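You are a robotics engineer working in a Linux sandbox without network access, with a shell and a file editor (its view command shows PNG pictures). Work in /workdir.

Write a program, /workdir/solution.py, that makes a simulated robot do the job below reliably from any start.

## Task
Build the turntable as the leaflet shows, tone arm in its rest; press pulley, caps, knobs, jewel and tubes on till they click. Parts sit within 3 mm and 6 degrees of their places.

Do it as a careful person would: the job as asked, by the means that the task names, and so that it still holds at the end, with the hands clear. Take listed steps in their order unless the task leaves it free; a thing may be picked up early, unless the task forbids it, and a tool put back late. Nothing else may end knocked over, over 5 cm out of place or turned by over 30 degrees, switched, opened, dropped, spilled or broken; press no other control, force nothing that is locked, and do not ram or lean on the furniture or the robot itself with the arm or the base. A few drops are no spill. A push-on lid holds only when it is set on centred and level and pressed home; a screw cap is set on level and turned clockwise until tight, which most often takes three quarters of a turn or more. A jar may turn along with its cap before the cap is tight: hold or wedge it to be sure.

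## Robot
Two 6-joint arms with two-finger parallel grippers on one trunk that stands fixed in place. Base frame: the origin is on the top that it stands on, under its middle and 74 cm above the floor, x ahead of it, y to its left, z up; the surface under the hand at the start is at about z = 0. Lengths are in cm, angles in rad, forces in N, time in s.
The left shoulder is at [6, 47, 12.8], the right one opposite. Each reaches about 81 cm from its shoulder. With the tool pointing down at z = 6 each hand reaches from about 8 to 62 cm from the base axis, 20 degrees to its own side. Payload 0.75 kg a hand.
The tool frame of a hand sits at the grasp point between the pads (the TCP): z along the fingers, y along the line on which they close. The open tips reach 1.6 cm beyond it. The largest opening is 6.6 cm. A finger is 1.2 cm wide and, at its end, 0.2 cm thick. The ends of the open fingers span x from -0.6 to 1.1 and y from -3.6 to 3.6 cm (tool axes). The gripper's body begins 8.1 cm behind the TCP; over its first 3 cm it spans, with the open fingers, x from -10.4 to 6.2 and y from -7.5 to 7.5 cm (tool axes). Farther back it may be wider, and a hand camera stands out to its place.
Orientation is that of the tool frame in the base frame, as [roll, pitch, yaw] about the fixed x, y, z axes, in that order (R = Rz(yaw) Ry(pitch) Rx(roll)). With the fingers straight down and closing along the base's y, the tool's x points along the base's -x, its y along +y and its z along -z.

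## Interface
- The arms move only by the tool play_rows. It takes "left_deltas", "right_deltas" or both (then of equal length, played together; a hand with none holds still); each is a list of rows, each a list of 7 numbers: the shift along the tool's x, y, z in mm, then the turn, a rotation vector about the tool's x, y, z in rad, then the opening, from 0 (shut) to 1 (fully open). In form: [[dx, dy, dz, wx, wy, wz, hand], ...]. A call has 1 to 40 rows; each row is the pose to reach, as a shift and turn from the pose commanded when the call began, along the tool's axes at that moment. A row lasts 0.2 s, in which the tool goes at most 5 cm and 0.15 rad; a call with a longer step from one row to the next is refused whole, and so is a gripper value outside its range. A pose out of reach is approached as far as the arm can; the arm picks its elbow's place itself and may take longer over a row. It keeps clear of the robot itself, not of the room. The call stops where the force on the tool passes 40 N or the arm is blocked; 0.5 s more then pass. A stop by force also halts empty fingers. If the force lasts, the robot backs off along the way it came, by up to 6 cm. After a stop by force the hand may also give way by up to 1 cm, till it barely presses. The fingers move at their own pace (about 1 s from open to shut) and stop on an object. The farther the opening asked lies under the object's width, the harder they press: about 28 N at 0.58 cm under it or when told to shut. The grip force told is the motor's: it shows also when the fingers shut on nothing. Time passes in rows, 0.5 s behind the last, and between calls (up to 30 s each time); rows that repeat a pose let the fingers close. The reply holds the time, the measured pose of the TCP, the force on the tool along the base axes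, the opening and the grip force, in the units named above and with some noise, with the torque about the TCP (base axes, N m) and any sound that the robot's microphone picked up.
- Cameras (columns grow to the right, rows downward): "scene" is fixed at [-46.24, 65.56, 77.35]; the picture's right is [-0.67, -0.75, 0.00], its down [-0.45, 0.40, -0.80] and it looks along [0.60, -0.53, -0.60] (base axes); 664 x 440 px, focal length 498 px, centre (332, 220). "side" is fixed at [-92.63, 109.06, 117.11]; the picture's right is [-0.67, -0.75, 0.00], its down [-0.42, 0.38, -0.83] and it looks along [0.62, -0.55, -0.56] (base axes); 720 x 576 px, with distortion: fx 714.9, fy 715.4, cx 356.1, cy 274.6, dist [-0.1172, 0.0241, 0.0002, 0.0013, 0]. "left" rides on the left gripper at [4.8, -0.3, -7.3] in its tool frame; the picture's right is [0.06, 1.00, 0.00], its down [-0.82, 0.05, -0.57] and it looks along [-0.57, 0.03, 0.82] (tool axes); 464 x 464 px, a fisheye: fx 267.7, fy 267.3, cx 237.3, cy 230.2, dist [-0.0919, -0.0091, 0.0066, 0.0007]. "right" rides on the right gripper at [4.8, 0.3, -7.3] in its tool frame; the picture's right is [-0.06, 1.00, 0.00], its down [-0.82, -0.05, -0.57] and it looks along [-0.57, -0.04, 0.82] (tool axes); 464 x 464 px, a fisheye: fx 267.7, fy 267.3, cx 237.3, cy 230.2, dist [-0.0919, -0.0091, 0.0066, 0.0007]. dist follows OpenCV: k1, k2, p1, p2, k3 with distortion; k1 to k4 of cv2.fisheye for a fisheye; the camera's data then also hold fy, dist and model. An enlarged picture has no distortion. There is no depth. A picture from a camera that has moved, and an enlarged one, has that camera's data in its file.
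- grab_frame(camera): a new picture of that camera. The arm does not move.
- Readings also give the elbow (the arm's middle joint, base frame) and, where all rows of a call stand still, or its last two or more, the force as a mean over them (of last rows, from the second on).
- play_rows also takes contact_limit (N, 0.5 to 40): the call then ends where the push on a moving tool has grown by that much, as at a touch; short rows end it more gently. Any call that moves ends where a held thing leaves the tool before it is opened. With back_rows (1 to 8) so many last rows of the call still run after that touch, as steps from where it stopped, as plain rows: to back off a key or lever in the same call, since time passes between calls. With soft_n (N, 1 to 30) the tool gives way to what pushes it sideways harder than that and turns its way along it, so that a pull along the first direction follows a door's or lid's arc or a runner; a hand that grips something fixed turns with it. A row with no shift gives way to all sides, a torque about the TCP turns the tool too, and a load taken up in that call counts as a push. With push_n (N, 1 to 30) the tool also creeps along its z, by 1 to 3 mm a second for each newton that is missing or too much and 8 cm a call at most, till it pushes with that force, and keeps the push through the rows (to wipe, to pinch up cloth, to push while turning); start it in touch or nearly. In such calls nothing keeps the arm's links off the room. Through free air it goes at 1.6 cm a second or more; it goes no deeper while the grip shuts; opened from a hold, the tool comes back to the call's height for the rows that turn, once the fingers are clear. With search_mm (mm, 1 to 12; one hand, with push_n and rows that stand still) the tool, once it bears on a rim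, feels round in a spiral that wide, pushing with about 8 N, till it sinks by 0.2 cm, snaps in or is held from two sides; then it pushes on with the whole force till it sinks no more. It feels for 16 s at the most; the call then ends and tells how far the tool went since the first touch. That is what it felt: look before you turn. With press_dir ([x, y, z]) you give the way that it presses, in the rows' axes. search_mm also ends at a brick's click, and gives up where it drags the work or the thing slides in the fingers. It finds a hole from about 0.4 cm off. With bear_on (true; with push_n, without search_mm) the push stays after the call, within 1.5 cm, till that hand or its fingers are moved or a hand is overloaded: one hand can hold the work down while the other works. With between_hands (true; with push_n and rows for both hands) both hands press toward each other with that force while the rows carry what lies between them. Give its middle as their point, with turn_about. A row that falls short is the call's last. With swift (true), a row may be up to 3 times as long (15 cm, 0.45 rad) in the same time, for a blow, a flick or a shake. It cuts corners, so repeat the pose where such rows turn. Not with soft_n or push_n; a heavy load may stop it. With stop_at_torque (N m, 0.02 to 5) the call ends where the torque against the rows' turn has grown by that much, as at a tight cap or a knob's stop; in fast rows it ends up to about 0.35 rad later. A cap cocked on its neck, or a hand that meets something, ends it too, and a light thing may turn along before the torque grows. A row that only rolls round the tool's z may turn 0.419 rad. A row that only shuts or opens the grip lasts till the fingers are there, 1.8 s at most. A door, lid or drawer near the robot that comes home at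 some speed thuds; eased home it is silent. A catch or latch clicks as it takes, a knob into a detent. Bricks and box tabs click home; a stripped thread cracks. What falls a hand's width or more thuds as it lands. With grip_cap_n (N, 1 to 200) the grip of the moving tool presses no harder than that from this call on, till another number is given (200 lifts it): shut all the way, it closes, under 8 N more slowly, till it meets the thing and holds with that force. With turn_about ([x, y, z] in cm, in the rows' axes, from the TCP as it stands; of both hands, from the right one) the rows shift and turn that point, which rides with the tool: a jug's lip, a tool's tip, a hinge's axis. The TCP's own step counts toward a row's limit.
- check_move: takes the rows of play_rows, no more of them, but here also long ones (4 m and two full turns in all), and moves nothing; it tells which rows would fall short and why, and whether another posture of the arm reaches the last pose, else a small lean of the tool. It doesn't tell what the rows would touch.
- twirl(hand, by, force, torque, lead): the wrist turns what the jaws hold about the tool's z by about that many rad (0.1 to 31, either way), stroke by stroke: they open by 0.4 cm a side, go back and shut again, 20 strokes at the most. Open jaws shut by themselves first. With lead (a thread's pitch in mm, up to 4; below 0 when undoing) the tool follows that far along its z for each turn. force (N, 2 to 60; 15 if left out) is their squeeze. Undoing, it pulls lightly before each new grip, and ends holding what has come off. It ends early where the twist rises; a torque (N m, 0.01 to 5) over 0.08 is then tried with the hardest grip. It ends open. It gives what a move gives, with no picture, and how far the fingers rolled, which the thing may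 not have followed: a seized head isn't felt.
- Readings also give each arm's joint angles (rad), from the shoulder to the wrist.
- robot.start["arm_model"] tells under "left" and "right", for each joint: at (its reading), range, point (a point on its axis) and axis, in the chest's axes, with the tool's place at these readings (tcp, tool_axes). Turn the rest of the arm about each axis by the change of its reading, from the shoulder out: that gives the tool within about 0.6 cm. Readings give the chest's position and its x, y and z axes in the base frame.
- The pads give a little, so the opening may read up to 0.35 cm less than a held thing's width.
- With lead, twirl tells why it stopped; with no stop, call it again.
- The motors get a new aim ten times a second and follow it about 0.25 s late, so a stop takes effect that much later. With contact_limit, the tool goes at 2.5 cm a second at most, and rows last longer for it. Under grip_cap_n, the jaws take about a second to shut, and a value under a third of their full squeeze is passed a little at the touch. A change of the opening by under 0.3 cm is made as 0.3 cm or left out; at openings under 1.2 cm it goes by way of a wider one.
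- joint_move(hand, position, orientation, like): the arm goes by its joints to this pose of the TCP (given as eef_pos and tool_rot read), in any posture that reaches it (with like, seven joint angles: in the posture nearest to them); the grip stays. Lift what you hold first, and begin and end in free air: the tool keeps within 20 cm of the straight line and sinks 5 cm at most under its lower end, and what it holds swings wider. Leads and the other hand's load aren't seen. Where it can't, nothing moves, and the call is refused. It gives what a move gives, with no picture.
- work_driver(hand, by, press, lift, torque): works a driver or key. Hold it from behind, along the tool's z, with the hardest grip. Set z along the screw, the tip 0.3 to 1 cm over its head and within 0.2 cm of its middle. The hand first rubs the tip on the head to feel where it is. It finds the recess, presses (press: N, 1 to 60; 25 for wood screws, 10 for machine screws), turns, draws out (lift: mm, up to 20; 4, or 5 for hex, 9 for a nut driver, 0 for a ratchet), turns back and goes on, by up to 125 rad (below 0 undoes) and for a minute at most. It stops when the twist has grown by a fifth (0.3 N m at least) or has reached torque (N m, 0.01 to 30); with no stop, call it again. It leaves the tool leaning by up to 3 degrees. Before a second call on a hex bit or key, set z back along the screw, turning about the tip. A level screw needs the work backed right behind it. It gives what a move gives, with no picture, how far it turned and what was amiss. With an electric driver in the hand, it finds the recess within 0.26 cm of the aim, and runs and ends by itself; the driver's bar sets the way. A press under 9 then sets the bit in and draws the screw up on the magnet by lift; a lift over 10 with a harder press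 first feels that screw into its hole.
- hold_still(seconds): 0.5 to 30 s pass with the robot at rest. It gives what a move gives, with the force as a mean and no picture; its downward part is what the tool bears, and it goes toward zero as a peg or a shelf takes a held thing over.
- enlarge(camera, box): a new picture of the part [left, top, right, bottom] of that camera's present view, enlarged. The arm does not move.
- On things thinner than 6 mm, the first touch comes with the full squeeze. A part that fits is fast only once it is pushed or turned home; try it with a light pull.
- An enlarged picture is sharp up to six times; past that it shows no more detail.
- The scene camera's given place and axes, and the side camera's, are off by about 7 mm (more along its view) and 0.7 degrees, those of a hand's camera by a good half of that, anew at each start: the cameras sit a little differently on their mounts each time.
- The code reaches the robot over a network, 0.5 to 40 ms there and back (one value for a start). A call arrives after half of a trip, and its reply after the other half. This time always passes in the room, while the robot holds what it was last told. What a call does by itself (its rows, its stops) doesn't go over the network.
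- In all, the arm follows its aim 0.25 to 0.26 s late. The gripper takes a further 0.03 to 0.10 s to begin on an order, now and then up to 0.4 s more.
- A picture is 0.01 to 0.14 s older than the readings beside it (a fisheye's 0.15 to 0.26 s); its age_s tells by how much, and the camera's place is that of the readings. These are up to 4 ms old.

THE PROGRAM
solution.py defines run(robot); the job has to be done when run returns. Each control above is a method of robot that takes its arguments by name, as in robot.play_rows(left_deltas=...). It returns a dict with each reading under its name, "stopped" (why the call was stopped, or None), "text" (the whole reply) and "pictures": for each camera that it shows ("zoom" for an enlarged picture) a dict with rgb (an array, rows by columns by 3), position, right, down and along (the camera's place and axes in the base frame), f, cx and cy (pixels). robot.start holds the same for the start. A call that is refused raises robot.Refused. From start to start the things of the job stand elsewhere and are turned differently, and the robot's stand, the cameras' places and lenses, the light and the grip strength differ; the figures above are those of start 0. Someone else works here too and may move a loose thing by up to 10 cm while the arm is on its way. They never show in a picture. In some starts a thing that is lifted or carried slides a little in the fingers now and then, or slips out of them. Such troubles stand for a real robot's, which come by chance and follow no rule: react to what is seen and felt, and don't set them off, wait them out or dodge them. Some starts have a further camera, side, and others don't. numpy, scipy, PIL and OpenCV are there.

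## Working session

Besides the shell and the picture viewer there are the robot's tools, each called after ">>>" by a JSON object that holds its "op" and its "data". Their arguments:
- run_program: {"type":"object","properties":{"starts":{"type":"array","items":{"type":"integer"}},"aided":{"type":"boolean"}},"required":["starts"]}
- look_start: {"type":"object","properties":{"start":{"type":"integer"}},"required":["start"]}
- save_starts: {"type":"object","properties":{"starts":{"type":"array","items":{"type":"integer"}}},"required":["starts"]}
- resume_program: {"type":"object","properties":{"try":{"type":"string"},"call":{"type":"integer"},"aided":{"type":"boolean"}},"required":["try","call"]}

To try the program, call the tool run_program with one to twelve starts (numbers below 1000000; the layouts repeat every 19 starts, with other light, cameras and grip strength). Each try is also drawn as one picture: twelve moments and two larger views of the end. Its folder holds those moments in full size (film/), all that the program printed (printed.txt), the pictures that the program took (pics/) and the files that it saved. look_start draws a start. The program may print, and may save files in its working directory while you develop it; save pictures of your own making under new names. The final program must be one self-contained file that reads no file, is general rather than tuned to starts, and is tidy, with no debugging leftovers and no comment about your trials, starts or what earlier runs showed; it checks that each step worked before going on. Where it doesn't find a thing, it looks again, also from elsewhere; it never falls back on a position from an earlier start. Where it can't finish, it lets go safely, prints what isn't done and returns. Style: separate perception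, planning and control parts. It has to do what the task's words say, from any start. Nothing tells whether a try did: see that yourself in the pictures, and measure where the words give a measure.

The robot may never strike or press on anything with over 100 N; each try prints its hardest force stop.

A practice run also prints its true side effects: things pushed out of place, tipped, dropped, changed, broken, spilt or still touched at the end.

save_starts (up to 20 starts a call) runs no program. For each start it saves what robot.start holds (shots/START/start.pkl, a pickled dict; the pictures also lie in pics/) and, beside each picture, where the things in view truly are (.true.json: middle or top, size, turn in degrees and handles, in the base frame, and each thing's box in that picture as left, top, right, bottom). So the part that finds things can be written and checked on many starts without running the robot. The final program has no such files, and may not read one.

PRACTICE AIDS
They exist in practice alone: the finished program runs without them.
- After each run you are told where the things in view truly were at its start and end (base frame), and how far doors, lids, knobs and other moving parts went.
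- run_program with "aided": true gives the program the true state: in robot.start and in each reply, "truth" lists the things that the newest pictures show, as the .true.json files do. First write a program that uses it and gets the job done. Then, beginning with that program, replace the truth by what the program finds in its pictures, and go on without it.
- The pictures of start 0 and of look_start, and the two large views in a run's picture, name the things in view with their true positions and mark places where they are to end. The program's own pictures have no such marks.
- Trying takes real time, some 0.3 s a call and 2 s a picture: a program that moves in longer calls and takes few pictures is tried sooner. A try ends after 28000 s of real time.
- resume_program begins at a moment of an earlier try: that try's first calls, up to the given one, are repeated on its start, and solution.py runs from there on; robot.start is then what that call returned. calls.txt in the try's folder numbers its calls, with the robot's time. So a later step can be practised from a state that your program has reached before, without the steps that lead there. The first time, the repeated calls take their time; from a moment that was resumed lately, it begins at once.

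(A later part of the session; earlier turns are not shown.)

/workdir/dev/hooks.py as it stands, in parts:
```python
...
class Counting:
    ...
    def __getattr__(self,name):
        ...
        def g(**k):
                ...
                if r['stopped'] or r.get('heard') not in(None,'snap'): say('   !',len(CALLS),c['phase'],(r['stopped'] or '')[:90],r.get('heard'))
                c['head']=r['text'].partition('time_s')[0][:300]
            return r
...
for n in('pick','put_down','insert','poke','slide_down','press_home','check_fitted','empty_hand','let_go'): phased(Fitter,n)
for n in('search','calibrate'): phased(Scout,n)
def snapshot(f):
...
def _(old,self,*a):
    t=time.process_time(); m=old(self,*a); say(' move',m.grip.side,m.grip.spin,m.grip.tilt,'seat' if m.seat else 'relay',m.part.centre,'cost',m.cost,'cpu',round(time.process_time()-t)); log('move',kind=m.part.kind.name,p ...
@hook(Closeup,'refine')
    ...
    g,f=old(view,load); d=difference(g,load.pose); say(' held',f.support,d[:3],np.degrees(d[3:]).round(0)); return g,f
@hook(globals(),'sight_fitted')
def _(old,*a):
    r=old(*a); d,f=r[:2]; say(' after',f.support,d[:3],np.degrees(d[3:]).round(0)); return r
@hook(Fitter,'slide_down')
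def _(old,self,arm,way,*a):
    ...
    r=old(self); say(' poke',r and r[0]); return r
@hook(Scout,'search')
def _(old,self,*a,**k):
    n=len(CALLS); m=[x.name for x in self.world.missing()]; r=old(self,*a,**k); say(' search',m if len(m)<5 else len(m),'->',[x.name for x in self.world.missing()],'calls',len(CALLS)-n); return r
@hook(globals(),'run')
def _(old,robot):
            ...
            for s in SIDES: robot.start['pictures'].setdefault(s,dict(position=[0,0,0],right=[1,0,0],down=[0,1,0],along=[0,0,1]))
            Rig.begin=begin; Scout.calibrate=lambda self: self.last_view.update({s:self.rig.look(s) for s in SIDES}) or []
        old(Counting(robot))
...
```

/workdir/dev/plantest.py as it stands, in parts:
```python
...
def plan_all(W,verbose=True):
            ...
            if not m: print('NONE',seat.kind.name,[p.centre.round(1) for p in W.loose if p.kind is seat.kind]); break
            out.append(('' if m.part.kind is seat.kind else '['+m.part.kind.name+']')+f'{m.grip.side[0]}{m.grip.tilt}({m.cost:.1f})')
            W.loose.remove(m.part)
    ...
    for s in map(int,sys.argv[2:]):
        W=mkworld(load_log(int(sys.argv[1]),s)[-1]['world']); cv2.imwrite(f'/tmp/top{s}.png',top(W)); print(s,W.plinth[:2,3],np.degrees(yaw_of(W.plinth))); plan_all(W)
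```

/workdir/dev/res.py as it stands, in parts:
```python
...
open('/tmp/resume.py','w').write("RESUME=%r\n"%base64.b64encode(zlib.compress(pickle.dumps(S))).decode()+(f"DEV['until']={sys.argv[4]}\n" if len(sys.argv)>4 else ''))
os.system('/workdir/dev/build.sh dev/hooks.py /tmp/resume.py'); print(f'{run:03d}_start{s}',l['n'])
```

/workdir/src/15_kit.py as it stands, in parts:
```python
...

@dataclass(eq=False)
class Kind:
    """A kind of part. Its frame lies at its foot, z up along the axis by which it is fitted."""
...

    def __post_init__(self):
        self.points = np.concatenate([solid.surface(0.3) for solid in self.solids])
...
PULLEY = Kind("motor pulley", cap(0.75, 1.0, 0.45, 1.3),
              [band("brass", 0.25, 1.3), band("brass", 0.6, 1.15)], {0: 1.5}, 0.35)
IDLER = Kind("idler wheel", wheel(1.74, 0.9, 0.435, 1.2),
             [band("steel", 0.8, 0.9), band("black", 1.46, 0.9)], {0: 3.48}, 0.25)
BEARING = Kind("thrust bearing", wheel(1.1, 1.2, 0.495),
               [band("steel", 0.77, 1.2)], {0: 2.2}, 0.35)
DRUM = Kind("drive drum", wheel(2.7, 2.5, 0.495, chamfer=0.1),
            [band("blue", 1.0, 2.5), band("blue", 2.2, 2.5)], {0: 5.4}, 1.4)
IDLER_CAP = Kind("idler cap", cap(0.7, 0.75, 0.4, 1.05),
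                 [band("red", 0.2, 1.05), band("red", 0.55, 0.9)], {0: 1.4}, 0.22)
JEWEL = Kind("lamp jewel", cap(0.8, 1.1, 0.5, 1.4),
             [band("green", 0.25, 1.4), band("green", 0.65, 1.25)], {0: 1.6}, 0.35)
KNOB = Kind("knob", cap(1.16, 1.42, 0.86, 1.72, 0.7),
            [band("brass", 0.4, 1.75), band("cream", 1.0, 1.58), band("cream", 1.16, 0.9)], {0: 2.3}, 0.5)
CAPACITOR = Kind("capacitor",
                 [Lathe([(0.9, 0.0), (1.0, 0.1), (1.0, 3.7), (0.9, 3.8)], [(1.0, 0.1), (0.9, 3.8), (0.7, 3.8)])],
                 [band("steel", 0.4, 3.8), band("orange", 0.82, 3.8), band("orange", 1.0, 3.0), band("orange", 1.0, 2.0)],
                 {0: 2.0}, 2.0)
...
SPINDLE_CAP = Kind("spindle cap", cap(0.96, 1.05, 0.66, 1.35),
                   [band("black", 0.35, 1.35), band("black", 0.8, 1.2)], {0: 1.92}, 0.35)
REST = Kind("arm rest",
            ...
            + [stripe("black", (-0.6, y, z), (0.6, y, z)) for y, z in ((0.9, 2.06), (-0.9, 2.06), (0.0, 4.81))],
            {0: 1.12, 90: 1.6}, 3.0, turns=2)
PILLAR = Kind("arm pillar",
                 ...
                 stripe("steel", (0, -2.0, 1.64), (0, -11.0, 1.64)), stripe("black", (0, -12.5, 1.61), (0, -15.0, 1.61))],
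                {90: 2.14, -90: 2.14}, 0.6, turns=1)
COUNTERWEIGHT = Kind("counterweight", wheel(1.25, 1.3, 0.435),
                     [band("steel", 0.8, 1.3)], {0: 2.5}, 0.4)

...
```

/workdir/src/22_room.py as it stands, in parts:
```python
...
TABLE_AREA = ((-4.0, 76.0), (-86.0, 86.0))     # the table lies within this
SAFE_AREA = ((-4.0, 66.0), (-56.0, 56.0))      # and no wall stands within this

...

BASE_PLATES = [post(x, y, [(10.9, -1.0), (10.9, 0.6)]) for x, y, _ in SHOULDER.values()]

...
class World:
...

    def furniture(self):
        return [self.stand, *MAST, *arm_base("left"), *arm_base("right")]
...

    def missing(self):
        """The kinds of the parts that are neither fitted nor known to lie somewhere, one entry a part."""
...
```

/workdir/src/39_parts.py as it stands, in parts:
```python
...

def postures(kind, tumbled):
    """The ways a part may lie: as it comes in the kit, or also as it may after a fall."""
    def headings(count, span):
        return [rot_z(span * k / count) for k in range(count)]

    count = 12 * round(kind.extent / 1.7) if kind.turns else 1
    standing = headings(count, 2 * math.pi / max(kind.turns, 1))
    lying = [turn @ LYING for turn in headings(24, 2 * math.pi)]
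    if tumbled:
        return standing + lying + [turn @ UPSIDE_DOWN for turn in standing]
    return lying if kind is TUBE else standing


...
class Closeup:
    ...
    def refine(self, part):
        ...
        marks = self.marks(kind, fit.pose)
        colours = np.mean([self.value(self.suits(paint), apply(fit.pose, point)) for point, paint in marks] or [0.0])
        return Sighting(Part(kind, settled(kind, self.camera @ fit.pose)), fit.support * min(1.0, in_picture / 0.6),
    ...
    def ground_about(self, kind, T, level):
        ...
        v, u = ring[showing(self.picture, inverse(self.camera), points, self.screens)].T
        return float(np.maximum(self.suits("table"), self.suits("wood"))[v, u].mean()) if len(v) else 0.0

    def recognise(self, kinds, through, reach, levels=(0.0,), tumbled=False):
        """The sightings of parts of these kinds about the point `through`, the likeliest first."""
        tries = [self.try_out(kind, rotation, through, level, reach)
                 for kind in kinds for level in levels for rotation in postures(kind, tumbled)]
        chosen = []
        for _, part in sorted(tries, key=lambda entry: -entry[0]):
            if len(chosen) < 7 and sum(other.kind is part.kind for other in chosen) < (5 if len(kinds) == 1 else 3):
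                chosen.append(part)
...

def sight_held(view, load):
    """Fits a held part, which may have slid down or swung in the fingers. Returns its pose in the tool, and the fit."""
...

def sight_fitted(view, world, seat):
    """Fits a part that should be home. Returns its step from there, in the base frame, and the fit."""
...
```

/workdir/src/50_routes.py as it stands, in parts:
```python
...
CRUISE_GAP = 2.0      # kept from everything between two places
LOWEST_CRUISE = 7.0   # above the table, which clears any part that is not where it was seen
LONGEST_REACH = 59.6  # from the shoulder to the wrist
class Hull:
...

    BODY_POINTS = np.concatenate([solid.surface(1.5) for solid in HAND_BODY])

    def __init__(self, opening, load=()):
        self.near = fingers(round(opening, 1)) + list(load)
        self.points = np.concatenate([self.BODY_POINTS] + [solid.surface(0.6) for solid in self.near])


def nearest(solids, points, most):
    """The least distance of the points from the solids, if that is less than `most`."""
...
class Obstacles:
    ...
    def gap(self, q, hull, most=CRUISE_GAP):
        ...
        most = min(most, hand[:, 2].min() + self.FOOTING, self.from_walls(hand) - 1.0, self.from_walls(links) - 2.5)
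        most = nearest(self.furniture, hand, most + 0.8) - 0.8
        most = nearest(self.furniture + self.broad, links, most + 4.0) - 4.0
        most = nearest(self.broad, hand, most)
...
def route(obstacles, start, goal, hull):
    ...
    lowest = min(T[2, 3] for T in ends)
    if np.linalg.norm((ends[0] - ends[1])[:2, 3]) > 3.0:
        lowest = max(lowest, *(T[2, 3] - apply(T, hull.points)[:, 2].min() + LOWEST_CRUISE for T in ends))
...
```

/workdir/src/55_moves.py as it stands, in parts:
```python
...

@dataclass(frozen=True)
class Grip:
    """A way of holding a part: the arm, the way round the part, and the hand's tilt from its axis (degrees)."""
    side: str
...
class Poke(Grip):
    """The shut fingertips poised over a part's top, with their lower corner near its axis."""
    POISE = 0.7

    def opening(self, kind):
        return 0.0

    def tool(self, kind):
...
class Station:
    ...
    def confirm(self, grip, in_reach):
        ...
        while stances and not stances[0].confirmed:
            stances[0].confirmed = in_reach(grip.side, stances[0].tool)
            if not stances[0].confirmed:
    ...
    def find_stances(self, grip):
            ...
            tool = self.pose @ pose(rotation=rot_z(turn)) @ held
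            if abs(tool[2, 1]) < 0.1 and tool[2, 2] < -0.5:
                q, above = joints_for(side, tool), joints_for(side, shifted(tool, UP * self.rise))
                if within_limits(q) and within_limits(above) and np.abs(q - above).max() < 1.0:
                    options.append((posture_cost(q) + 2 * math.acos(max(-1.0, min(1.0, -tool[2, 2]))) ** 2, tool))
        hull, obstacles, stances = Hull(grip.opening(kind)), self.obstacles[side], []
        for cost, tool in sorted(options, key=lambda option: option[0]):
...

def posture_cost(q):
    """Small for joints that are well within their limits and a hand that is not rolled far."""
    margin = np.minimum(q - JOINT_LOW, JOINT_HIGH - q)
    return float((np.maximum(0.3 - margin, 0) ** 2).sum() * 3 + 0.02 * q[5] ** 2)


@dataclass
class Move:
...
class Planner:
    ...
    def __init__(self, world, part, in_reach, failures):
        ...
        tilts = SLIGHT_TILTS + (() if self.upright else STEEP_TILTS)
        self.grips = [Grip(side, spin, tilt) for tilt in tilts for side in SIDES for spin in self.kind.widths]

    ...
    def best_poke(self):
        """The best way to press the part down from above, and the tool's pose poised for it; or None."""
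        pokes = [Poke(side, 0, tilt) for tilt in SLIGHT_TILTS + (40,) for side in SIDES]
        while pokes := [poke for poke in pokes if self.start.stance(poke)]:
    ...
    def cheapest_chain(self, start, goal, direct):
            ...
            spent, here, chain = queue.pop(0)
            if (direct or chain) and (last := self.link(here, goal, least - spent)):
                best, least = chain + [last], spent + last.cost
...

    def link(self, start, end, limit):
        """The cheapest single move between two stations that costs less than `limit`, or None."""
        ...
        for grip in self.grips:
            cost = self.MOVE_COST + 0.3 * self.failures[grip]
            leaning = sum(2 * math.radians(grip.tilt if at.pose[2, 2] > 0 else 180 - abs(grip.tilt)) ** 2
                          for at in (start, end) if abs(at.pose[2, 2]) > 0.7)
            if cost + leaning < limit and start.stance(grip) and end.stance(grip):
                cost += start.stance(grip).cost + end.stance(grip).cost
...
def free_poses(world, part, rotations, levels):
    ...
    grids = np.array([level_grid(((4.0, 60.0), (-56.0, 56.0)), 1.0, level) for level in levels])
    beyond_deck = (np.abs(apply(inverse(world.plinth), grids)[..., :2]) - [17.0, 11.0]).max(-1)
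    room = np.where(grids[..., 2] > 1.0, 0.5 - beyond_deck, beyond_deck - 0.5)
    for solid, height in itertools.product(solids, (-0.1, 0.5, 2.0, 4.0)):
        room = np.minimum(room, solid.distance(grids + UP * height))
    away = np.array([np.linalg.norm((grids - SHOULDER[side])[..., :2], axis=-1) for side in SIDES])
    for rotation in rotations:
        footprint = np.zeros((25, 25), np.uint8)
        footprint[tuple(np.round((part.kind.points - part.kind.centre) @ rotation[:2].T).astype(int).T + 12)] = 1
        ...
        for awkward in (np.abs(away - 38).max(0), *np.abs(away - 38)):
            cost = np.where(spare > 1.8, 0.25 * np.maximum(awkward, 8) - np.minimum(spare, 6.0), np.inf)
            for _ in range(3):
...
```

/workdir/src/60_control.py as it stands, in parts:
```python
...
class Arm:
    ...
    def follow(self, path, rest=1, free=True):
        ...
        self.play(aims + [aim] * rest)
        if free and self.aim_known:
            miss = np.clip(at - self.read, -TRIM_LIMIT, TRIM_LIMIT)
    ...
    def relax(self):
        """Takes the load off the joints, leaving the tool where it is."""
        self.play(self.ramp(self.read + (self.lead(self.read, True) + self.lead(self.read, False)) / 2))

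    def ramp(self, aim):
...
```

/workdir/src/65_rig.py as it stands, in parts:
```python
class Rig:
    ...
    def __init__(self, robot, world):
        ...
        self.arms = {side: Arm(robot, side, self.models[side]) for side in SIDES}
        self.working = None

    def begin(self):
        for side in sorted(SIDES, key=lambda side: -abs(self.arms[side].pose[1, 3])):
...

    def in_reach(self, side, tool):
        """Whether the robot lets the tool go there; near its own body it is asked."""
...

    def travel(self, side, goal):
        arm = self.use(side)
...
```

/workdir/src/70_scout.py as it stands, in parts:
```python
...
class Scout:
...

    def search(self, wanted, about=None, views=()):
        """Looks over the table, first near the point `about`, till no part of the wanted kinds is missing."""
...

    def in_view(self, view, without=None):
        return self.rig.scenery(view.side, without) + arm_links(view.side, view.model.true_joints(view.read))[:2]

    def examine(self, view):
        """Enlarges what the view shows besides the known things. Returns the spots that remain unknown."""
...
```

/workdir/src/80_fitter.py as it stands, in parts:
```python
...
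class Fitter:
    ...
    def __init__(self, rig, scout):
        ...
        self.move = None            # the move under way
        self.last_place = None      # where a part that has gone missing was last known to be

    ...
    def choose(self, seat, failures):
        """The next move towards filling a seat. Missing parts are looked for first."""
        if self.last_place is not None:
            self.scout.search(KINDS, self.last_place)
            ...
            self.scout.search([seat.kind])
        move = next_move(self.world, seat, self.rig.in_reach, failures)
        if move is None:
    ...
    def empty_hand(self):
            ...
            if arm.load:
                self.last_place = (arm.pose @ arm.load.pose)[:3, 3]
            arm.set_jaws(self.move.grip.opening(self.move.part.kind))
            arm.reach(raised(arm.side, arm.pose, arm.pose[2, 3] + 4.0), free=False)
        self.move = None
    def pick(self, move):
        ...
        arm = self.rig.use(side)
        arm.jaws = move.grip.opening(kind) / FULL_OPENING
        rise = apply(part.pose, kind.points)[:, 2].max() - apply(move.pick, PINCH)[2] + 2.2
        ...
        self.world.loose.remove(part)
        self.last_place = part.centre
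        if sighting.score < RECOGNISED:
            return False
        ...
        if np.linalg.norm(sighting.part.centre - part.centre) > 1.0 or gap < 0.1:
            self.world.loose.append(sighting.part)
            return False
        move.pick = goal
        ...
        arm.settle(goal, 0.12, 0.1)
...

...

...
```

```bash
cd /workdir; cat > /tmp/t.py <<'E'
exec(open('/workdir/dev/plantest.py').read()); 
for run in (13,15): print(mkworld([l for l in load_log(run,5) if l['what']=='step'][0]['world']).table)
L=[l for l in load_log(15,7) if l['what']=='step']
for l in (L[0],L[18]):
    W=mkworld(l['world']); p=[p for p in W.loose if p.kind is TONE_ARM][0]; print(p.centre,W.table)
    for w in (W,W.when_due(TONE_ARM,True)[0]):
        P=Planner(w,p,lambda s,T:True,collections.Counter()); print(' room',P.room_to_take(),[(g.side[0],g.spin,g.tilt,round(P.start.stance(g).gap,2),round(P.start.stance(g).cost,1)) for g in P.grips if P.start.stance(g)])
P=Planner(W,p,lambda s,T:True,collections.Counter()); m=P.first_move(STEPS[18]); print(m and (m.grip,m.cost,m.seat), len(P.free_stations))
exec(open('/workdir/dev/cm.py').read())
W=World(); O={s:Obstacles(s,W) for s in SIDES}; H=Hull(6.6)
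for o in O.values(): o.furniture=MAST; o.broad=[]; o.table=((-90,90),(-90,90)); o.FOOTING=20
B=[d for d in D if d['mast']]; G=np.array([O[d['side']].gap(d['q'],H,6.0) for d in B]); ok=np.array([d['ok'] for d in B]); print('mast: hit highest',np.sort(G[~ok])[-8:].round(1),'ok below 0.2',(G[ok]<0.2).sum())
E
python3 /tmp/t.py
```

```text
((-4.0, np.float64(75.5)), (np.float64(-72.5), np.float64(67.5)))
((-4.0, np.float64(75.5)), (np.float64(-72.5), np.float64(65.5)))
[45.673  3.642  1.527] ((-4.0, np.float64(74.0)), (np.float64(-61.5), np.float64(77.5)))
 room 0.0 []
 room 0.0 []
[45.673  3.642  1.527] ((-4.0, np.float64(74.0)), (np.float64(-61.5), np.float64(77.5)))
 room 0.0 []
 room 0.0 []
None 54
mast: hit highest [-1.3 -1.2 -1.1 -1.  -1.  -1.  -0.3  0.4] ok below 0.2 45
```

```bash
cd /workdir && cat > /tmp/t.py <<'E'
exec(open('/workdir/dev/plantest.py').read()); 
W=mkworld([l for l in load_log(15,5) if l['what']=='step'][0]['world']); p=[p for p in W.loose if p.kind is MOTOR][0]
O=Obstacles('left',W,p); F=fingers(4.3); P=np.concatenate([s.corners for s in F]+[s.edges(None,1.0)[0] for s in [HAND_BODY[0],HAND_BODY[2]]]+[s.edges(None,1.5)[0] for s in F])
for t in (6,0,-6,-12,-20,-30):
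    g=Grip('left',0,t); T=pose(p.pose[:3,3],rot_z(heading_to('left',p.centre)))@g.tool(MOTOR); q=joints_for('left',T); X=apply(T,P)-SHOULDER['left']*[1,1,0]
    G=(np.hypot(X[:,0],X[:,1])-np.interp(X[:,2],[0,3,6,9,12,15,18,24.],[9.4,10.8,12,9.6,7.3,8.2,8.6,4.5])).min()
    q9=joints_for('left',shifted(T,9*UP))
    print(t,np.degrees(q).round(),within_limits(q),[round(O.gap(joints_for('left',shifted(T,h*UP)),Hull(4.3),5),1) for h in (0,3.5,6,9)],'G',G.round(1),np.degrees(q9).round())
E
python3 /tmp/t.py
```

```text
6 [-78. -41. 162.   0.  54.  -0.] True [np.float64(-3.4), np.float64(-5.3), np.float64(-6.1), np.float64(-6.5)] G -0.8 [-78. -50. 147.   0.  77.  -0.]
0 [-78. -35. 158.   0.  56.  -0.] True [np.float64(-0.7), np.float64(-2.9), np.float64(-3.9), np.float64(-4.6)] G -0.3 [-78. -44. 144.   0.  80.  -0.]
-6 [-78. -28. 155.  -0.  59.  -0.] True [np.float64(1.0), np.float64(-0.4), np.float64(-1.5), np.float64(-2.4)] G 0.1 [-78. -39. 142.  -0.  83.  -0.]
-12 [-78. -22. 152.  -0.  62.  -0.] True [np.float64(1.9), np.float64(2.0), np.float64(0.9), np.float64(-0.2)] G 0.5 [-78. -34. 140.  -0.  86.  -0.]
-20 [-78. -15. 148.  -0.  67.  -0.] True [np.float64(2.8), np.float64(3.4), np.float64(4.0), np.float64(2.9)] G 0.8 [-78. -27. 137.  -0.  90.  -0.]
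-30 [-78.  -6. 143.  -0.  73.  -0.] True [np.float64(2.7), np.float64(3.7), np.float64(4.0), 5.0] G 1.3 [-78. -18. 134.  -0.  94.  -0.]
```

```bash
cd /workdir && cat > /tmp/e.py <<'E'
import sys,re; sys.path.insert(0,'/workdir/dev')
from ed import *
K='src/15_kit.py'
between(K,'@dataclass(eq=False)\nclass Kind:','    def __post_init__','''def faces(colour, radius, height):
    """Such circles on the top and on the underside."""
    return [band(colour, radius, height), band(colour, radius, -0.01)]


@dataclass(frozen=True)
class Hold:
    """A place where the fingers can take a part."""
    width: float            # between the fingers
    height: float           # of the fingertips' ends above the part's foot
    spin: int = 0           # the way round the part (degrees)
    along: float = 0.0      # off its axis, along its y: good for carrying only


@dataclass(eq=False)
class Kind:
    """A kind of part. Its frame lies at its foot, z up along the axis by which it is fitted."""
    name: str
    solids: list
    paint: list
    holds: list
    turns: int = 0      # 0 if it is round, else how many ways round look the same

''')
s=open('/workdir/'+K).read()
s=re.sub(r'\{0: ([\d.]+)\}, ([\d.]+)\)',r'[Hold(\1, \2)])',s)
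s=s.replace('{0: 1.12, 90: 1.6}, 3.0, turns=2','[Hold(1.12, 3.0), Hold(1.6, 3.0, 90)], turns=2')
s=s.replace('{90: 2.14, -90: 2.14}, 0.6, turns=1','[Hold(2.14, 0.6, 90), Hold(2.14, 0.6, -90), Hold(0.66, 0.75, 90, -4.5), Hold(0.66, 0.75, -90, -4.5)],\n                turns=1')
for a,b in [('[band("brass", 0.25, 1.3), band("brass", 0.6, 1.15)]','[band("brass", 0.25, 1.3), band("brass", 0.6, 1.15), band("brass", 0.75, 0.5), band("brass", 0.55, -0.01)]'),
 ('[band("steel", 0.8, 0.9), band("black", 1.46, 0.9)]','faces("steel", 0.8, 0.9) + faces("black", 1.46, 0.9)'),
 ('[band("steel", 0.77, 1.2)]','faces("steel", 0.77, 1.2)'),
 ('[band("blue", 1.0, 2.5), band("blue", 2.2, 2.5)]','faces("blue", 1.0, 2.5) + faces("blue", 2.2, 2.5) + [band("blue", 2.7, 1.2)]'),
 ('band("red", 0.55, 0.9)]','band("red", 0.55, 0.9), band("red", 0.7, 0.4), band("red", 0.55, -0.01)]'),
 ('band("green", 0.65, 1.25)]','band("green", 0.65, 1.25), band("green", 0.8, 0.5), band("green", 0.65, -0.01)]'),
 ('band("cream", 1.16, 0.9)]','band("cream", 1.16, 0.9), band("cream", 0.8, -0.01)]'),
 ('band("orange", 1.0, 2.0)]','band("orange", 1.0, 2.0),\n                  band("orange", 0.7, -0.01)]'),
 ('band("black", 0.8, 1.2)]','band("black", 0.8, 1.2), band("black", 0.96, 0.5), band("black", 0.7, -0.01)]'),
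 ('[band("steel", 0.8, 1.3)]','faces("steel", 0.8, 1.3)')]:
    assert s.count(a)==1,a; s=s.replace(a,b)
open('/workdir/'+K,'w').write(s)
sub('src/22_room.py','SAFE_AREA = ((-4.0, 66.0), (-56.0, 56.0))','SAFE_AREA = ((-4.0, 66.0), (-56.0, 68.0))')
sub('src/22_room.py','''BASE_PLATES =''','''def base_margin(side, points):
    """How far these points of a hand stay outside the space that the robot keeps free about that arm's base."""
    radii = np.interp(points[:, 2], [0, 3, 6, 9, 12, 15, 18, 24], [9.4, 10.8, 12.0, 9.6, 7.3, 8.2, 8.6, 4.5])
    return (np.linalg.norm((points - SHOULDER[side])[:, :2], axis=1) - radii).min()


BASE_PLATES =''')
R='src/50_routes.py'
sub(R,'''        self.points = np.concatenate([self.BODY_POINTS] + [solid.surface(0.6) for solid in self.near])
''','''        self.points = np.concatenate([self.BODY_POINTS] + [solid.surface(0.6) for solid in self.near])
        self.guarded = np.concatenate([self.GUARDED_BODY] + [solid.corners for solid in self.near[:4]])
        self.loaded = bool(load)
''')
sub(R,'''for solid in HAND_BODY])

    def __init__''','''for solid in HAND_BODY])
    GUARDED_BODY = np.concatenate([solid.edges(None, 1.0)[0] for solid in HAND_BODY[::2]])     # what the robot watches

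    def __init__''')
sub(R,'''        most = nearest(self.furniture, hand, most + 0.8) - 0.8
''','''        most = min(most, base_margin(self.side, apply(T, hull.guarded)) + 0.7)
        most = nearest(self.furniture, hand, most + 0.8) - 0.8
''')
sub(R,"    if np.linalg.norm((ends[0] - ends[1])[:2, 3]) > 3.0:","    if not hull.loaded and np.linalg.norm((ends[0] - ends[1])[:2, 3]) > 3.0:")
sub(R,"LOWEST_CRUISE = 7.0   # above the table, which clears any part that is not where it was seen","LOWEST_CRUISE = 7.0   # of the empty hand above the table, which clears any part that is not where it was seen")
M='src/55_moves.py'
between(M,'    """A way of holding a part: the arm','@dataclass(frozen=True)\nclass Poke','''    """A way of holding a part: the arm, the place on the part, and the hand's tilt from its axis (degrees)."""
    side: str
    hold: Hold
    tilt: int

    @property
    def opening(self):
        return min(self.hold.width + CLEARANCE, FULL_OPENING)

    def tool(self, kind):
        """The tool's pose in the part's frame."""
        hold, tilt = self.hold, math.radians(self.tilt)
        overhang = 0.3 * abs(math.cos(tilt)) + 0.5 * abs(math.sin(tilt))
        height = max(hold.height + 0.3, min(hold.height, 0.2) + overhang)
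        if abs(self.tilt) > 110:
            height = min(height, kind.height - 0.2 - overhang)
        return hand_down((0.0, hold.along, height), math.radians(hold.spin), tilt) @ pose(-PINCH)


''')
sub(M,'''    POISE = 0.7

    def opening(self, kind):
        return 0.0
''','''    POISE = 0.7
    opening = 0.0
''')
sub(M,'Hull(grip.opening(kind))','Hull(grip.opening)')
sub(M,'in_reach(grip.side, stances[0].tool)','in_reach(grip.side, stances[0].tool, grip.opening)')
sub(M,'''            if abs(tool[2, 1]) < 0.1 and tool[2, 2] < -0.5:
''','''            if abs(tool[2, 1]) < 0.28 and tool[2, 2] < -0.5:
''')
sub(M,'''                    options.append((posture_cost(q) + 2 * math.acos(max(-1.0, min(1.0, -tool[2, 2]))) ** 2, tool))
''','''                    leaning = 2 * math.acos(min(1.0, -tool[2, 2])) ** 2 + 10 * tool[2, 1] ** 2
                    options.append((posture_cost(q) + leaning, tool))
''')
between(M,'def posture_cost','@dataclass\nclass Move','''def posture_cost(q):
    """Small for joints that are well within their limits, an elbow that is bent and a hand that is not rolled far."""
    margin = np.minimum(q - JOINT_LOW, JOINT_HIGH - q)
    return float(3 * (np.maximum(0.3 - margin, 0) ** 2).sum() + 6 * max(0.98 - q[2], 0.0) ** 2 + 0.02 * q[5] ** 2)


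''')
sub(M,'Grip(side, spin, tilt) for tilt in tilts for side in SIDES for spin in self.kind.widths','Grip(side, hold, tilt) for tilt in tilts for side in SIDES for hold in self.kind.holds')
sub(M,'Poke(side, 0, tilt)','Poke(side, None, tilt)')
sub(M,'(last := self.link(here, goal, least - spent))','(last := self.link(here, goal, least - spent, fitting=True))')
sub(M,'def link(self, start, end, limit):','def link(self, start, end, limit, fitting=False):')
sub(M,'''            cost = self.MOVE_COST + 0.3 * self.failures[grip]
''','''            cost = self.MOVE_COST + 0.3 * self.failures[grip]
            if grip.hold.along:
                cost += math.inf if fitting else 0.6
''')
sub(M,'''    away = np.array([np.linalg.norm((grids - SHOULDER[side])[..., :2], axis=-1) for side in SIDES])
''','''    away = np.array([np.linalg.norm((grids - SHOULDER[side])[..., :2], axis=-1) for side in SIDES])
    cramped = np.maximum(18.0 - np.linalg.norm(grids[..., :2], axis=-1), 0.0)
''')
sub(M,'0.25 * np.maximum(awkward, 8) - np.minimum(spare, 6.0), np.inf)','0.25 * np.maximum(awkward, 8) + 0.5 * cramped - np.minimum(spare, 6.0), np.inf)')
between('src/65_rig.py','    def in_reach(self','    def travel','''    def in_reach(self, side, tool, opening):
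        """Whether the robot lets the tool go there; near its own body it is asked."""
        arm, q, hull = self.arms[side], joints_for(side, tool), Hull(opening)
        if (q[2] < 2.72 and base_margin(side, apply(tool, hull.guarded)) > 2.5
                and nearest(MAST, apply(tool, hull.points), 2.0) >= 2.0):
            return True
        key = side, *np.round(q, 3), opening
        if key not in self.answers:
            path = [*np.linspace(arm.joints, parking(side), 10)[1:],
                    *np.linspace(parking(side), joints_for(side, raised(side, tool, 16.0)), 12)[1:], q]
            rows = [row[:6] + [opening / FULL_OPENING] for row in arm.rows_to([arm.model.read_joints(q) for q in path])]
            try:
                answer = self.robot.check_move(**{f"{side}_deltas": rows})["text"]
                self.answers[key] = "reaches the last pose" not in answer
            except self.robot.Refused:
                return base_margin(side, apply(tool, hull.guarded)) > 0.5
        return self.answers[key]

''')
sub('src/65_rig.py','''        self.working = None
''','''        self.working = None
        self.answers = {}      # what the robot has said about reaching poses
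''')
sub('src/60_control.py','if free and self.aim_known:','if free and self.aim_known and self.read[2] > 0.75:')
sub('src/60_control.py','''        self.play(self.ramp(self.read + (self.lead(self.read, True) + self.lead(self.read, False)) / 2))
''','''        self.play(self.ramp(self.read + self.sinking_lead(self.joints) / 2 + self.sinking_lead(self.joints, 1.0) / 2))
''') if 0 else None
# ---- perception
P='src/39_parts.py'
between(P,'def postures(kind','@dataclass\nclass Sighting','''def postures(kind, tumbled):
    """The ways a part may lie: as it comes in the kit, or also as it may after a fall."""
    count = max(24, 12 * round(kind.extent / 1.7)) if kind.turns else 24
    headings = [rot_z(2 * math.pi * k / count) for k in range(count)]
    standing = headings[:count // kind.turns if kind.turns else 1]
    lying = [heading @ LYING @ rot_z(turn) for heading in headings for turn in [0.0, math.pi / max(kind.turns, 1)][:1 + bool(kind.turns)]]
    if not tumbled:
        return lying if kind is TUBE else standing
    return standing + [heading @ UPSIDE_DOWN for heading in standing] + ([] if kind is PLATTER else lying)


''')
sub(P,'for point, paint in marks] or [0.0])','for point, paint in marks] or [0.5])')
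sub(P,'''        return float(np.maximum(self.suits("table"), self.suits("wood"))[v, u].mean()) if len(v) else 0.0
''','''        ground = self.suits("black") if level > DECK_HEIGHT + 3.5 else np.maximum(self.suits("table"), self.suits("wood"))
        return float(ground[v, u].mean()) if len(v) else 0.3
''')
sub(P,'def recognise(self, kinds, through, reach, levels=(0.0,), tumbled=False):','def recognise(self, kinds, through, reach, level=0.0, tumbled=False):')
sub(P,'''        tries = [self.try_out(kind, rotation, through, level, reach)
                 for kind in kinds for level in levels for rotation in postures(kind, tumbled)]
''','''        tries = [self.try_out(kind, rotation, through, level, reach)
                 for kind in kinds for rotation in postures(kind, tumbled)]
''')
sub(P,"< (5 if len(kinds) == 1 else 3):","< (7 if len(kinds) == 1 else 3):")
sub(P,'def sight_held(','''def absent_parts(view, world, scenery):
    """The loose parts in whose places the view shows bare table. `scenery(part)` gives all the other solids."""
    absent, eye = [], view.camera[:3, 3]
    for part in world.loose:
        points = apply(part.pose, part.kind.points[::3])[None]
        if (part.level == 0.0 and unit(eye - part.centre)[2] > 0.7 and view.sample(view.clear, points).min() > 0.9
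                and view.sample(view.odd, points).mean() < 0.1 and not hidden_by(scenery(part), eye, points[0]).any()):
            absent.append(part)
    return absent


def sight_held(''')
between(P,'def sight_fitted(',None,'''def sight_fitted(view, picture, world, seat):
    """Looks for a part on its seat. Returns its step from home in the base frame, or None if it is not there."""
    back = inverse(view.camera)
    others = PLINTH + [solid for other in world.filled if other is not seat for solid in other.solids]
    plinth = sight_seat(view, others, world.plinth, seat, [view.hand])[0]
    home, screens = plinth @ seat.pose, view.screens(moved(others, plinth))
    prior = in_axes(back[:3, :3], firmness((0.04, 0.04, 0.5), (2.0, 2.0, 3.0)))
    best, least = None, 0.2
    for height in np.arange(0.0, seat.mouth - seat.height + 0.4, 0.8):
        fit = fit_edges([picture], seat.kind.solids, back @ shifted(home, UP * height), prior, screens, (12, 8, 6, 4, 3, 2))
        if fit.support > least and fit.count > 15:
            best, least = difference(view.camera @ fit.pose, home), max(fit.support + 0.1, 0.4)
    return best


''')
S='src/70_scout.py'
between(S,'    def search(self','    def in_view','''    def search(self, wanted, coverage, looks, views=None):
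        """Looks over the table till no part of the wanted kinds is missing. Returns whether that came about.
        If earlier `views` are given, the table is mapped further, too."""
        rig = self.rig
        for _ in range(looks):
            choice = coverage.best_view(self.last_view, {side: rig.obstacles(side) for side in SIDES},
                                        {side: rig.scenery(side) for side in SIDES})
            if choice is not None:
                view = self.look_from(*choice)
                unknown = self.examine(view, tumbled=views is None or len(coverage.tried) > 8)
                coverage.strike(view, self.in_view(view), unknown)
                if views is not None:
                    views.append(view)
                    map_table(self.world, views)
            if not set(wanted) & set(self.world.missing()):
                return True
        return False

    def survey(self):
        """Calibrates the arms and finds the parts of the kit."""
        views = self.calibrate()
        self.search(KINDS, Coverage(self.world), 24, views)

    def find_again(self, kind, about):
        """Looks for a part that was last known near `about`: nearby first, then on the deck, then everywhere."""
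        coverage = Coverage(self.world, about)
        over_deck = self.world.beyond_deck(about) < 0.0
        return (self.search([kind], coverage, 1 if over_deck else 2) or self.search_deck(kind, about, 0)
                or self.search([kind], coverage, 8) or self.search_deck(kind, about, 1)
                or self.search([kind], Coverage(self.world), 16) or self.search_deck(kind, about, 2))

    def look_at(self, point, distance, choice=0):
        """A view of a point from above; each `choice` takes it from another side. None if there is no such view."""
        options = [(side, q) for side in SIDES for q, _, _ in viewpoints(
            self.rig.obstacles(side), self.rig.models[side].camera, point, (distance,), (0.0, 0.3, 0.6), (0, 90, -90))]
        if not options:
            return None
        options.sort(key=lambda option: posture_cost(option[1]) + (option[0] != self.rig.working))
        eyes = np.array([(tool_pose(side, q) @ self.rig.models[side].camera)[:3, 3] for side, q in options])
        taken = [0]
        for _ in range(choice):
            taken.append(np.argmax(np.linalg.norm(eyes[:, None] - eyes[taken], axis=2).min(1)))
        return self.look_from(*options[taken[-1]])

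    def search_deck(self, kind, about, choice):
        """Goes over the deck and the platter piece by piece. Returns whether the part is found."""
        tiles = apply(self.world.plinth, self.world.tiles())
        while len(tiles):
            first = tiles[np.argmin(np.linalg.norm(tiles - about, axis=1))]
            near = np.linalg.norm(tiles - first, axis=1) < 13.0
            group, tiles = tiles[near], tiles[~near]
            view, sightings = self.look_at(group.mean(0), 30.0, choice), []
            for tile in group if view else ():
                closeup = Closeup(view, self.rig.zoom(view, tile, 5.0 + kind.extent), self.in_view(view))
                sightings += closeup.recognise([kind], tile, 5.0, tile[2], tumbled=True)
            if self.believe(sightings):
                return True
        return False

''')
between(S,'    def examine(self',None,'''    def examine(self, view, tumbled):
        """Enlarges what the view shows besides the known things. Returns the spots that remain unknown."""
        for part in absent_parts(view, self.world, lambda part: self.in_view(view, part)):
            self.world.loose.remove(part)
        unknown = []
        while True:
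            spots = [spot for spot in unexplained_spots(view, self.world, self.in_view(view))
                     if all(np.linalg.norm(spot.point - other.point) > 1.0 for other in unknown)]
            worthwhile = [spot for spot in spots if unit(view.camera[:3, 3] - spot.point)[2] > 0.72]
            if not worthwhile or not self.world.missing():
                return unknown + spots
            spot = min(worthwhile, key=lambda spot: (not spot.whole, np.linalg.norm(spot.point - view.camera[:3, 3])))
            if not self.identify(view, spot, tumbled):
                unknown.append(spot)

    def identify(self, view, spot, tumbled):
        closeup = Closeup(view, self.rig.zoom(view, spot.point, spot.radius + 2.5), self.in_view(view))
        kinds = [kind for kind in KINDS if kind.extent < 2.2 * spot.radius + (1.0 if spot.whole else 2.5)]
        fallen = [kind for kind in kinds if tumbled and kind in self.world.missing()]
        reach = min(spot.radius + 1.0, 5.0)
        return self.believe(closeup.recognise([kind for kind in kinds if kind not in fallen], spot.point, reach)
                            + closeup.recognise(fallen, spot.point, reach, tumbled=True))

    def believe(self, sightings):
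        """Enters the best sighting if it is sure. Returns whether that told anything new."""
        possible = [sighting for sighting in sightings if self.world.has_room_for(sighting.part)]
        best = max(possible, key=lambda sighting: sighting.score, default=None)
        return best is not None and best.score > SURE and self.world.take_note(best.part)


''')
sub('src/22_room.py','    def missing(self):','''    def beyond_deck(self, points):
        """How far points lie outside the deck, seen from above."""
        return (np.abs(apply(inverse(self.plinth), points)[..., :2]) - [17.0, 11.0]).max(-1)

    def tiles(self):
        """Points in the plinth's frame, one within 5 cm of each place where a part may come to lie on the turntable."""
        tiles = [(x, y, 0.0) for x in (-12.6, -4.2, 4.2, 12.6) for y in (-7.2, 0.0, 7.2)]
        if any(seat.kind is PLATTER for seat in self.filled):
            tiles += [(SPINDLE[0] + x, SPINDLE[1] + y, 4.2) for x in (-4.5, 4.5) for y in (-4.5, 4.5)]
        return np.array(tiles)

    def has_room_for(self, part):
        """Whether the part can be there without cutting into what is known."""
        return all(solid.distance(apply(part.pose, part.kind.points)).min() > -0.45 for solid in self.things())

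    def missing(self):''')
sub(M,'''    beyond_deck = (np.abs(apply(inverse(world.plinth), grids)[..., :2]) - [17.0, 11.0]).max(-1)
''','''    beyond_deck = world.beyond_deck(grids)
''')
sub('src/90_run.py','scout.search(KINDS, views=scout.calibrate())','scout.survey()')
F='src/80_fitter.py'
sub(F,"        self.last_place = None      # where a part that has gone missing was last known to be","        self.in_doubt = None        # a part that may no longer be where it was last known to be")
between(F,'        if self.last_place is not None:','        move = next_move','''        if self.in_doubt is not None:
            self.scout.find_again(self.in_doubt.kind, self.in_doubt.centre)
            self.in_doubt = None
        if not any(part.kind is seat.kind for part in self.world.loose):
            self.scout.find_again(seat.kind, self.world.plinth[:3, 3])
''')
sub(F,'''                self.last_place = (arm.pose @ arm.load.pose)[:3, 3]
            arm.set_jaws(self.move.grip.opening(self.move.part.kind))
''','''                self.in_doubt = Part(arm.load.kind, arm.pose @ arm.load.pose)
            arm.set_jaws(self.move.grip.opening)
''')
sub(F,'move.grip.opening(kind) /','move.grip.opening /')
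sub(F,'''        self.last_place = part.centre
''','''        self.in_doubt = part
''')
sub(F,'''            self.world.loose.append(sighting.part)
            return False
''','''            self.world.loose.append(sighting.part)
            self.in_doubt = None
            return False
''')
sub(F,'''kind.widths[move.grip.spin])
        self.last_place = None
''','''move.grip.hold.width)
        self.in_doubt = None
''')
sub(F,'''        self.last_place = way.home[:3, 3]
        self.let_go(arm)
        self.check_fitted(arm, seat)
        self.world.filled.append(seat)
        if arm.clicked:
            self.world.clicked.append(seat)
        self.last_place = None
''','''        self.world.filled.append(seat)
        if arm.clicked:
            self.world.clicked.append(seat)
        self.let_go(arm)
        self.check_fitted(seat, self.rig.look(arm.side))
''')
between(F,'    def slide_down(self','    def press_home','''    def slide_down(self, arm, way, depth, near):
        """Lowers the part step by step, and jiggles it if it sticks once it has entered.
        Returns whether it came `near` its home."""
        stuck = 0
        while (height := way.height(arm.pose)) > near:
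            entered = height < depth - 0.35
            if stuck > (3 if entered else 1):
                return False
            if stuck:
                arm.press(way.tool(height - 0.1), way.foot(arm.pose), 2.0 + 2.0 * stuck, wiggle=1.5 * entered)
            else:
                step = min(height, 1.2 if entered else height - depth + 0.55)
                arm.reach(way.tool(height - step), speed=0.8 if entered else 0.25, free=False)
            if np.linalg.norm((way.foot(arm.pose) - way.home[:3, 3])[:2]) > 0.6:
                return False
            gained = height - way.height(arm.pose)
            stuck = 0 if gained > (0.25 if stuck else step - 0.25) else stuck + 1
        return True

''')
between(F,'    def check_fitted(self','    def stand_down','''    def check_fitted(self, seat, view):
        """Looks whether a part is home, in case of doubt from other sides too. If not, it counts as loose again."""
        home, found = Part(seat.kind, self.world.plinth @ seat.pose), None
        for choice in range(4):
            if choice:
                view = self.scout.look_at(home.centre, 20.0, choice - 1)
            if view is not None:
                picture = self.rig.zoom(view, home.centre, seat.kind.extent + 2.0) if choice else view.picture
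                step = sight_fitted(view, picture, self.world, seat)
                if step is not None and step[2] < 0.55 and np.linalg.norm(step[3:]) < 0.1:
                    return
                found = found if step is None else step
        self.world.vacate(seat)
        if found is None:
            self.in_doubt = home
        else:
            self.world.loose.append(Part(seat.kind, nudged(home.pose, found)))
        raise Trouble("it is not in its place")

''')
sub('src/22_room.py','    def furniture(self):','''    def vacate(self, seat):
        self.filled = [other for other in self.filled if other is not seat]
        self.clicked = [other for other in self.clicked if other is not seat]

    def furniture(self):''')
H='dev/hooks.py'
sub(H,"m.grip.side,m.grip.spin,m.grip.tilt","m.part.kind.name if m.part.kind is not STEPS[DEV['step']].kind else '',m.grip.side,m.grip.hold.spin,m.grip.tilt,'up' if m.part.pose[2,2]>.7 else 'DOWN' if m.part.pose[2,2]<-.7 else 'ly'")
between(H,"@hook(globals(),'sight_fitted')","@hook(Fitter,'slide_down')","""@hook(globals(),'fit_edges')
def _(old,*a,**k): f=old(*a,**k); DEV.setdefault('fits',[]).append(f.support); del DEV['fits'][:-9]; return f
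@hook(globals(),'sight_fitted')
def _(old,view,pic,world,seat):
    d=old(view,pic,world,seat); n=len(np.arange(0.0, seat.mouth - seat.height + 0.4, 0.8)); say(' after',max(DEV['fits'][-n:]),*(('NONE',) if d is None else (d[:3],np.degrees(d[3:]).round(0)))); return d
""")
between(H,"@hook(Scout,'search')","@hook(globals(),'run')","""for nm in('survey','find_again','search_deck'):
  @hook(Scout,nm)
  def _(old,self,*a,nm=nm,**k):
    n=len(CALLS); m=[x.name for x in self.world.missing()]; r=old(self,*a,**k); say(' search',nm,m if len(m)<5 else len(m),'->',[x.name for x in self.world.missing()],'calls',len(CALLS)-n); return r
@hook(Scout,'believe')
def _(old,self,S):
    r=old(self,S)
    if DEV.get('step') is not None: say('  believe',r,*[f'{s.part.kind.name} {s.part.pose[2,2]:.0f} {s.part.centre.round(1).tolist()} e{s.edges:.2f} c{s.colours:.2f} g{s.ground:.2f}={s.score:.2f};' for s in sorted(S,key=lambda s:-s.score)[:3]])
    return r
@hook(Arm,'play')
def _(old,self,aims):
    try: old(self,aims)
    finally: CALLS[-1]['aim2']=self.aim.copy()
""")
sub(H,"for n in('search','calibrate')","for n in('search','calibrate','search_deck')")
sub(H,"                c['head']=r['text'].partition('time_s')[0][:300]","""                if 'short' in r['text']: say('   ! short',len(CALLS),c['phase'],r['text'][max(0,r['text'].index('short')-80):][:200].replace('\\n',' | '))
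            if name=='check_move': c['text']=r['text']""")
sub(H,"Scout.calibrate=lambda self: self.last_view.update({s:self.rig.look(s) for s in SIDES}) or []","Scout.survey=lambda self: self.last_view.update({s:self.rig.look(s) for s in SIDES})")
sub('dev/plantest.py','lambda s,T:True','lambda *a:True')
sub('dev/plantest.py',"W=mkworld(load_log(int(sys.argv[1]),s)[-1]['world'])","W=mkworld([l for l in load_log(int(sys.argv[1]),s) if l['what']=='step'][0]['world']); W.table=(W.table[0],(W.table[1][0],max(68,W.table[1][1])))")
sub('dev/plantest.py',"f'{m.grip.side[0]}{m.grip.tilt}({m.cost:.1f})'","f'{m.grip.side[0]}{m.grip.tilt}{\"*\"*bool(m.grip.hold.along)}({m.cost:.1f})'")
E
python3 /tmp/e.py && dev/build.sh dev/hooks.py && (python3 dev/plantest.py 15 5 > /tmp/p5 & python3 dev/plantest.py 15 7; wait; cat /tmp/p5)
```

```text
7 [31.747  8.181] -89.93343059307914
motor [tone arm]l-12*(3.5)[33. 34.  2.]>l0(1.2) 5s | motor pul l0(1.1) 0s | idler whe l0(1.2) 0s | thrust be l-12(1.4) 1s | drive dru l0(1.0) 0s | idler cap r0(2.9)[24. -0.  5.]>l0(1.6) 18s | lamp jewe r0(1.6) 4s | knob r0(2.0)[24. -0.  5.]>l0(1.0) 25s | knob r0(1.0) 1s | knob r-12(1.2) 0s | capacitor r0(2.0)[24.  0.  6.]>l0(1.0) 2s | tube r50(3.6) 41s | tube r-42(3.6) 36s | tube l90(4.6)[12. 21.  1.]>r-42(3.5) 37s | platter l0(1.0) 0s | spindle c r0(2.3)[13.  5.  1.]>l0(1.1) 10s | arm rest r0(1.0) 0s | arm pilla r12(1.2) 1s | tone arm l0(1.3) 0s | counterwe r20(1.8) 1s | 
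5 [31.551 -4.966] -161.43225768925294
motor l-20(2.0) 3s | motor pul r-12(1.7) 1s | idler whe l-30(2.5) 6s | thrust be l12(1.5) 1s | drive dru l12(1.4) 0s | idler cap r12(1.9) 1s | lamp jewe r0(1.4) 2s | knob r12(2.3)[15. 10.  1.]>l0(1.0) 19s | knob r0(1.0) 0s | knob r0(1.0) 0s | capacitor r0(1.0) 0s | tube r50(3.6) 3s | tube r-50(3.6) 2s | tube r-50(3.6) 1s | platter l12(1.6) 1s | spindle c r0(1.4) 2s | arm rest r0(1.0) 0s | arm pilla r0(1.0) 0s | tone arm r0(1.2) 0s | counterwe r0(1.1) 0s | 
```

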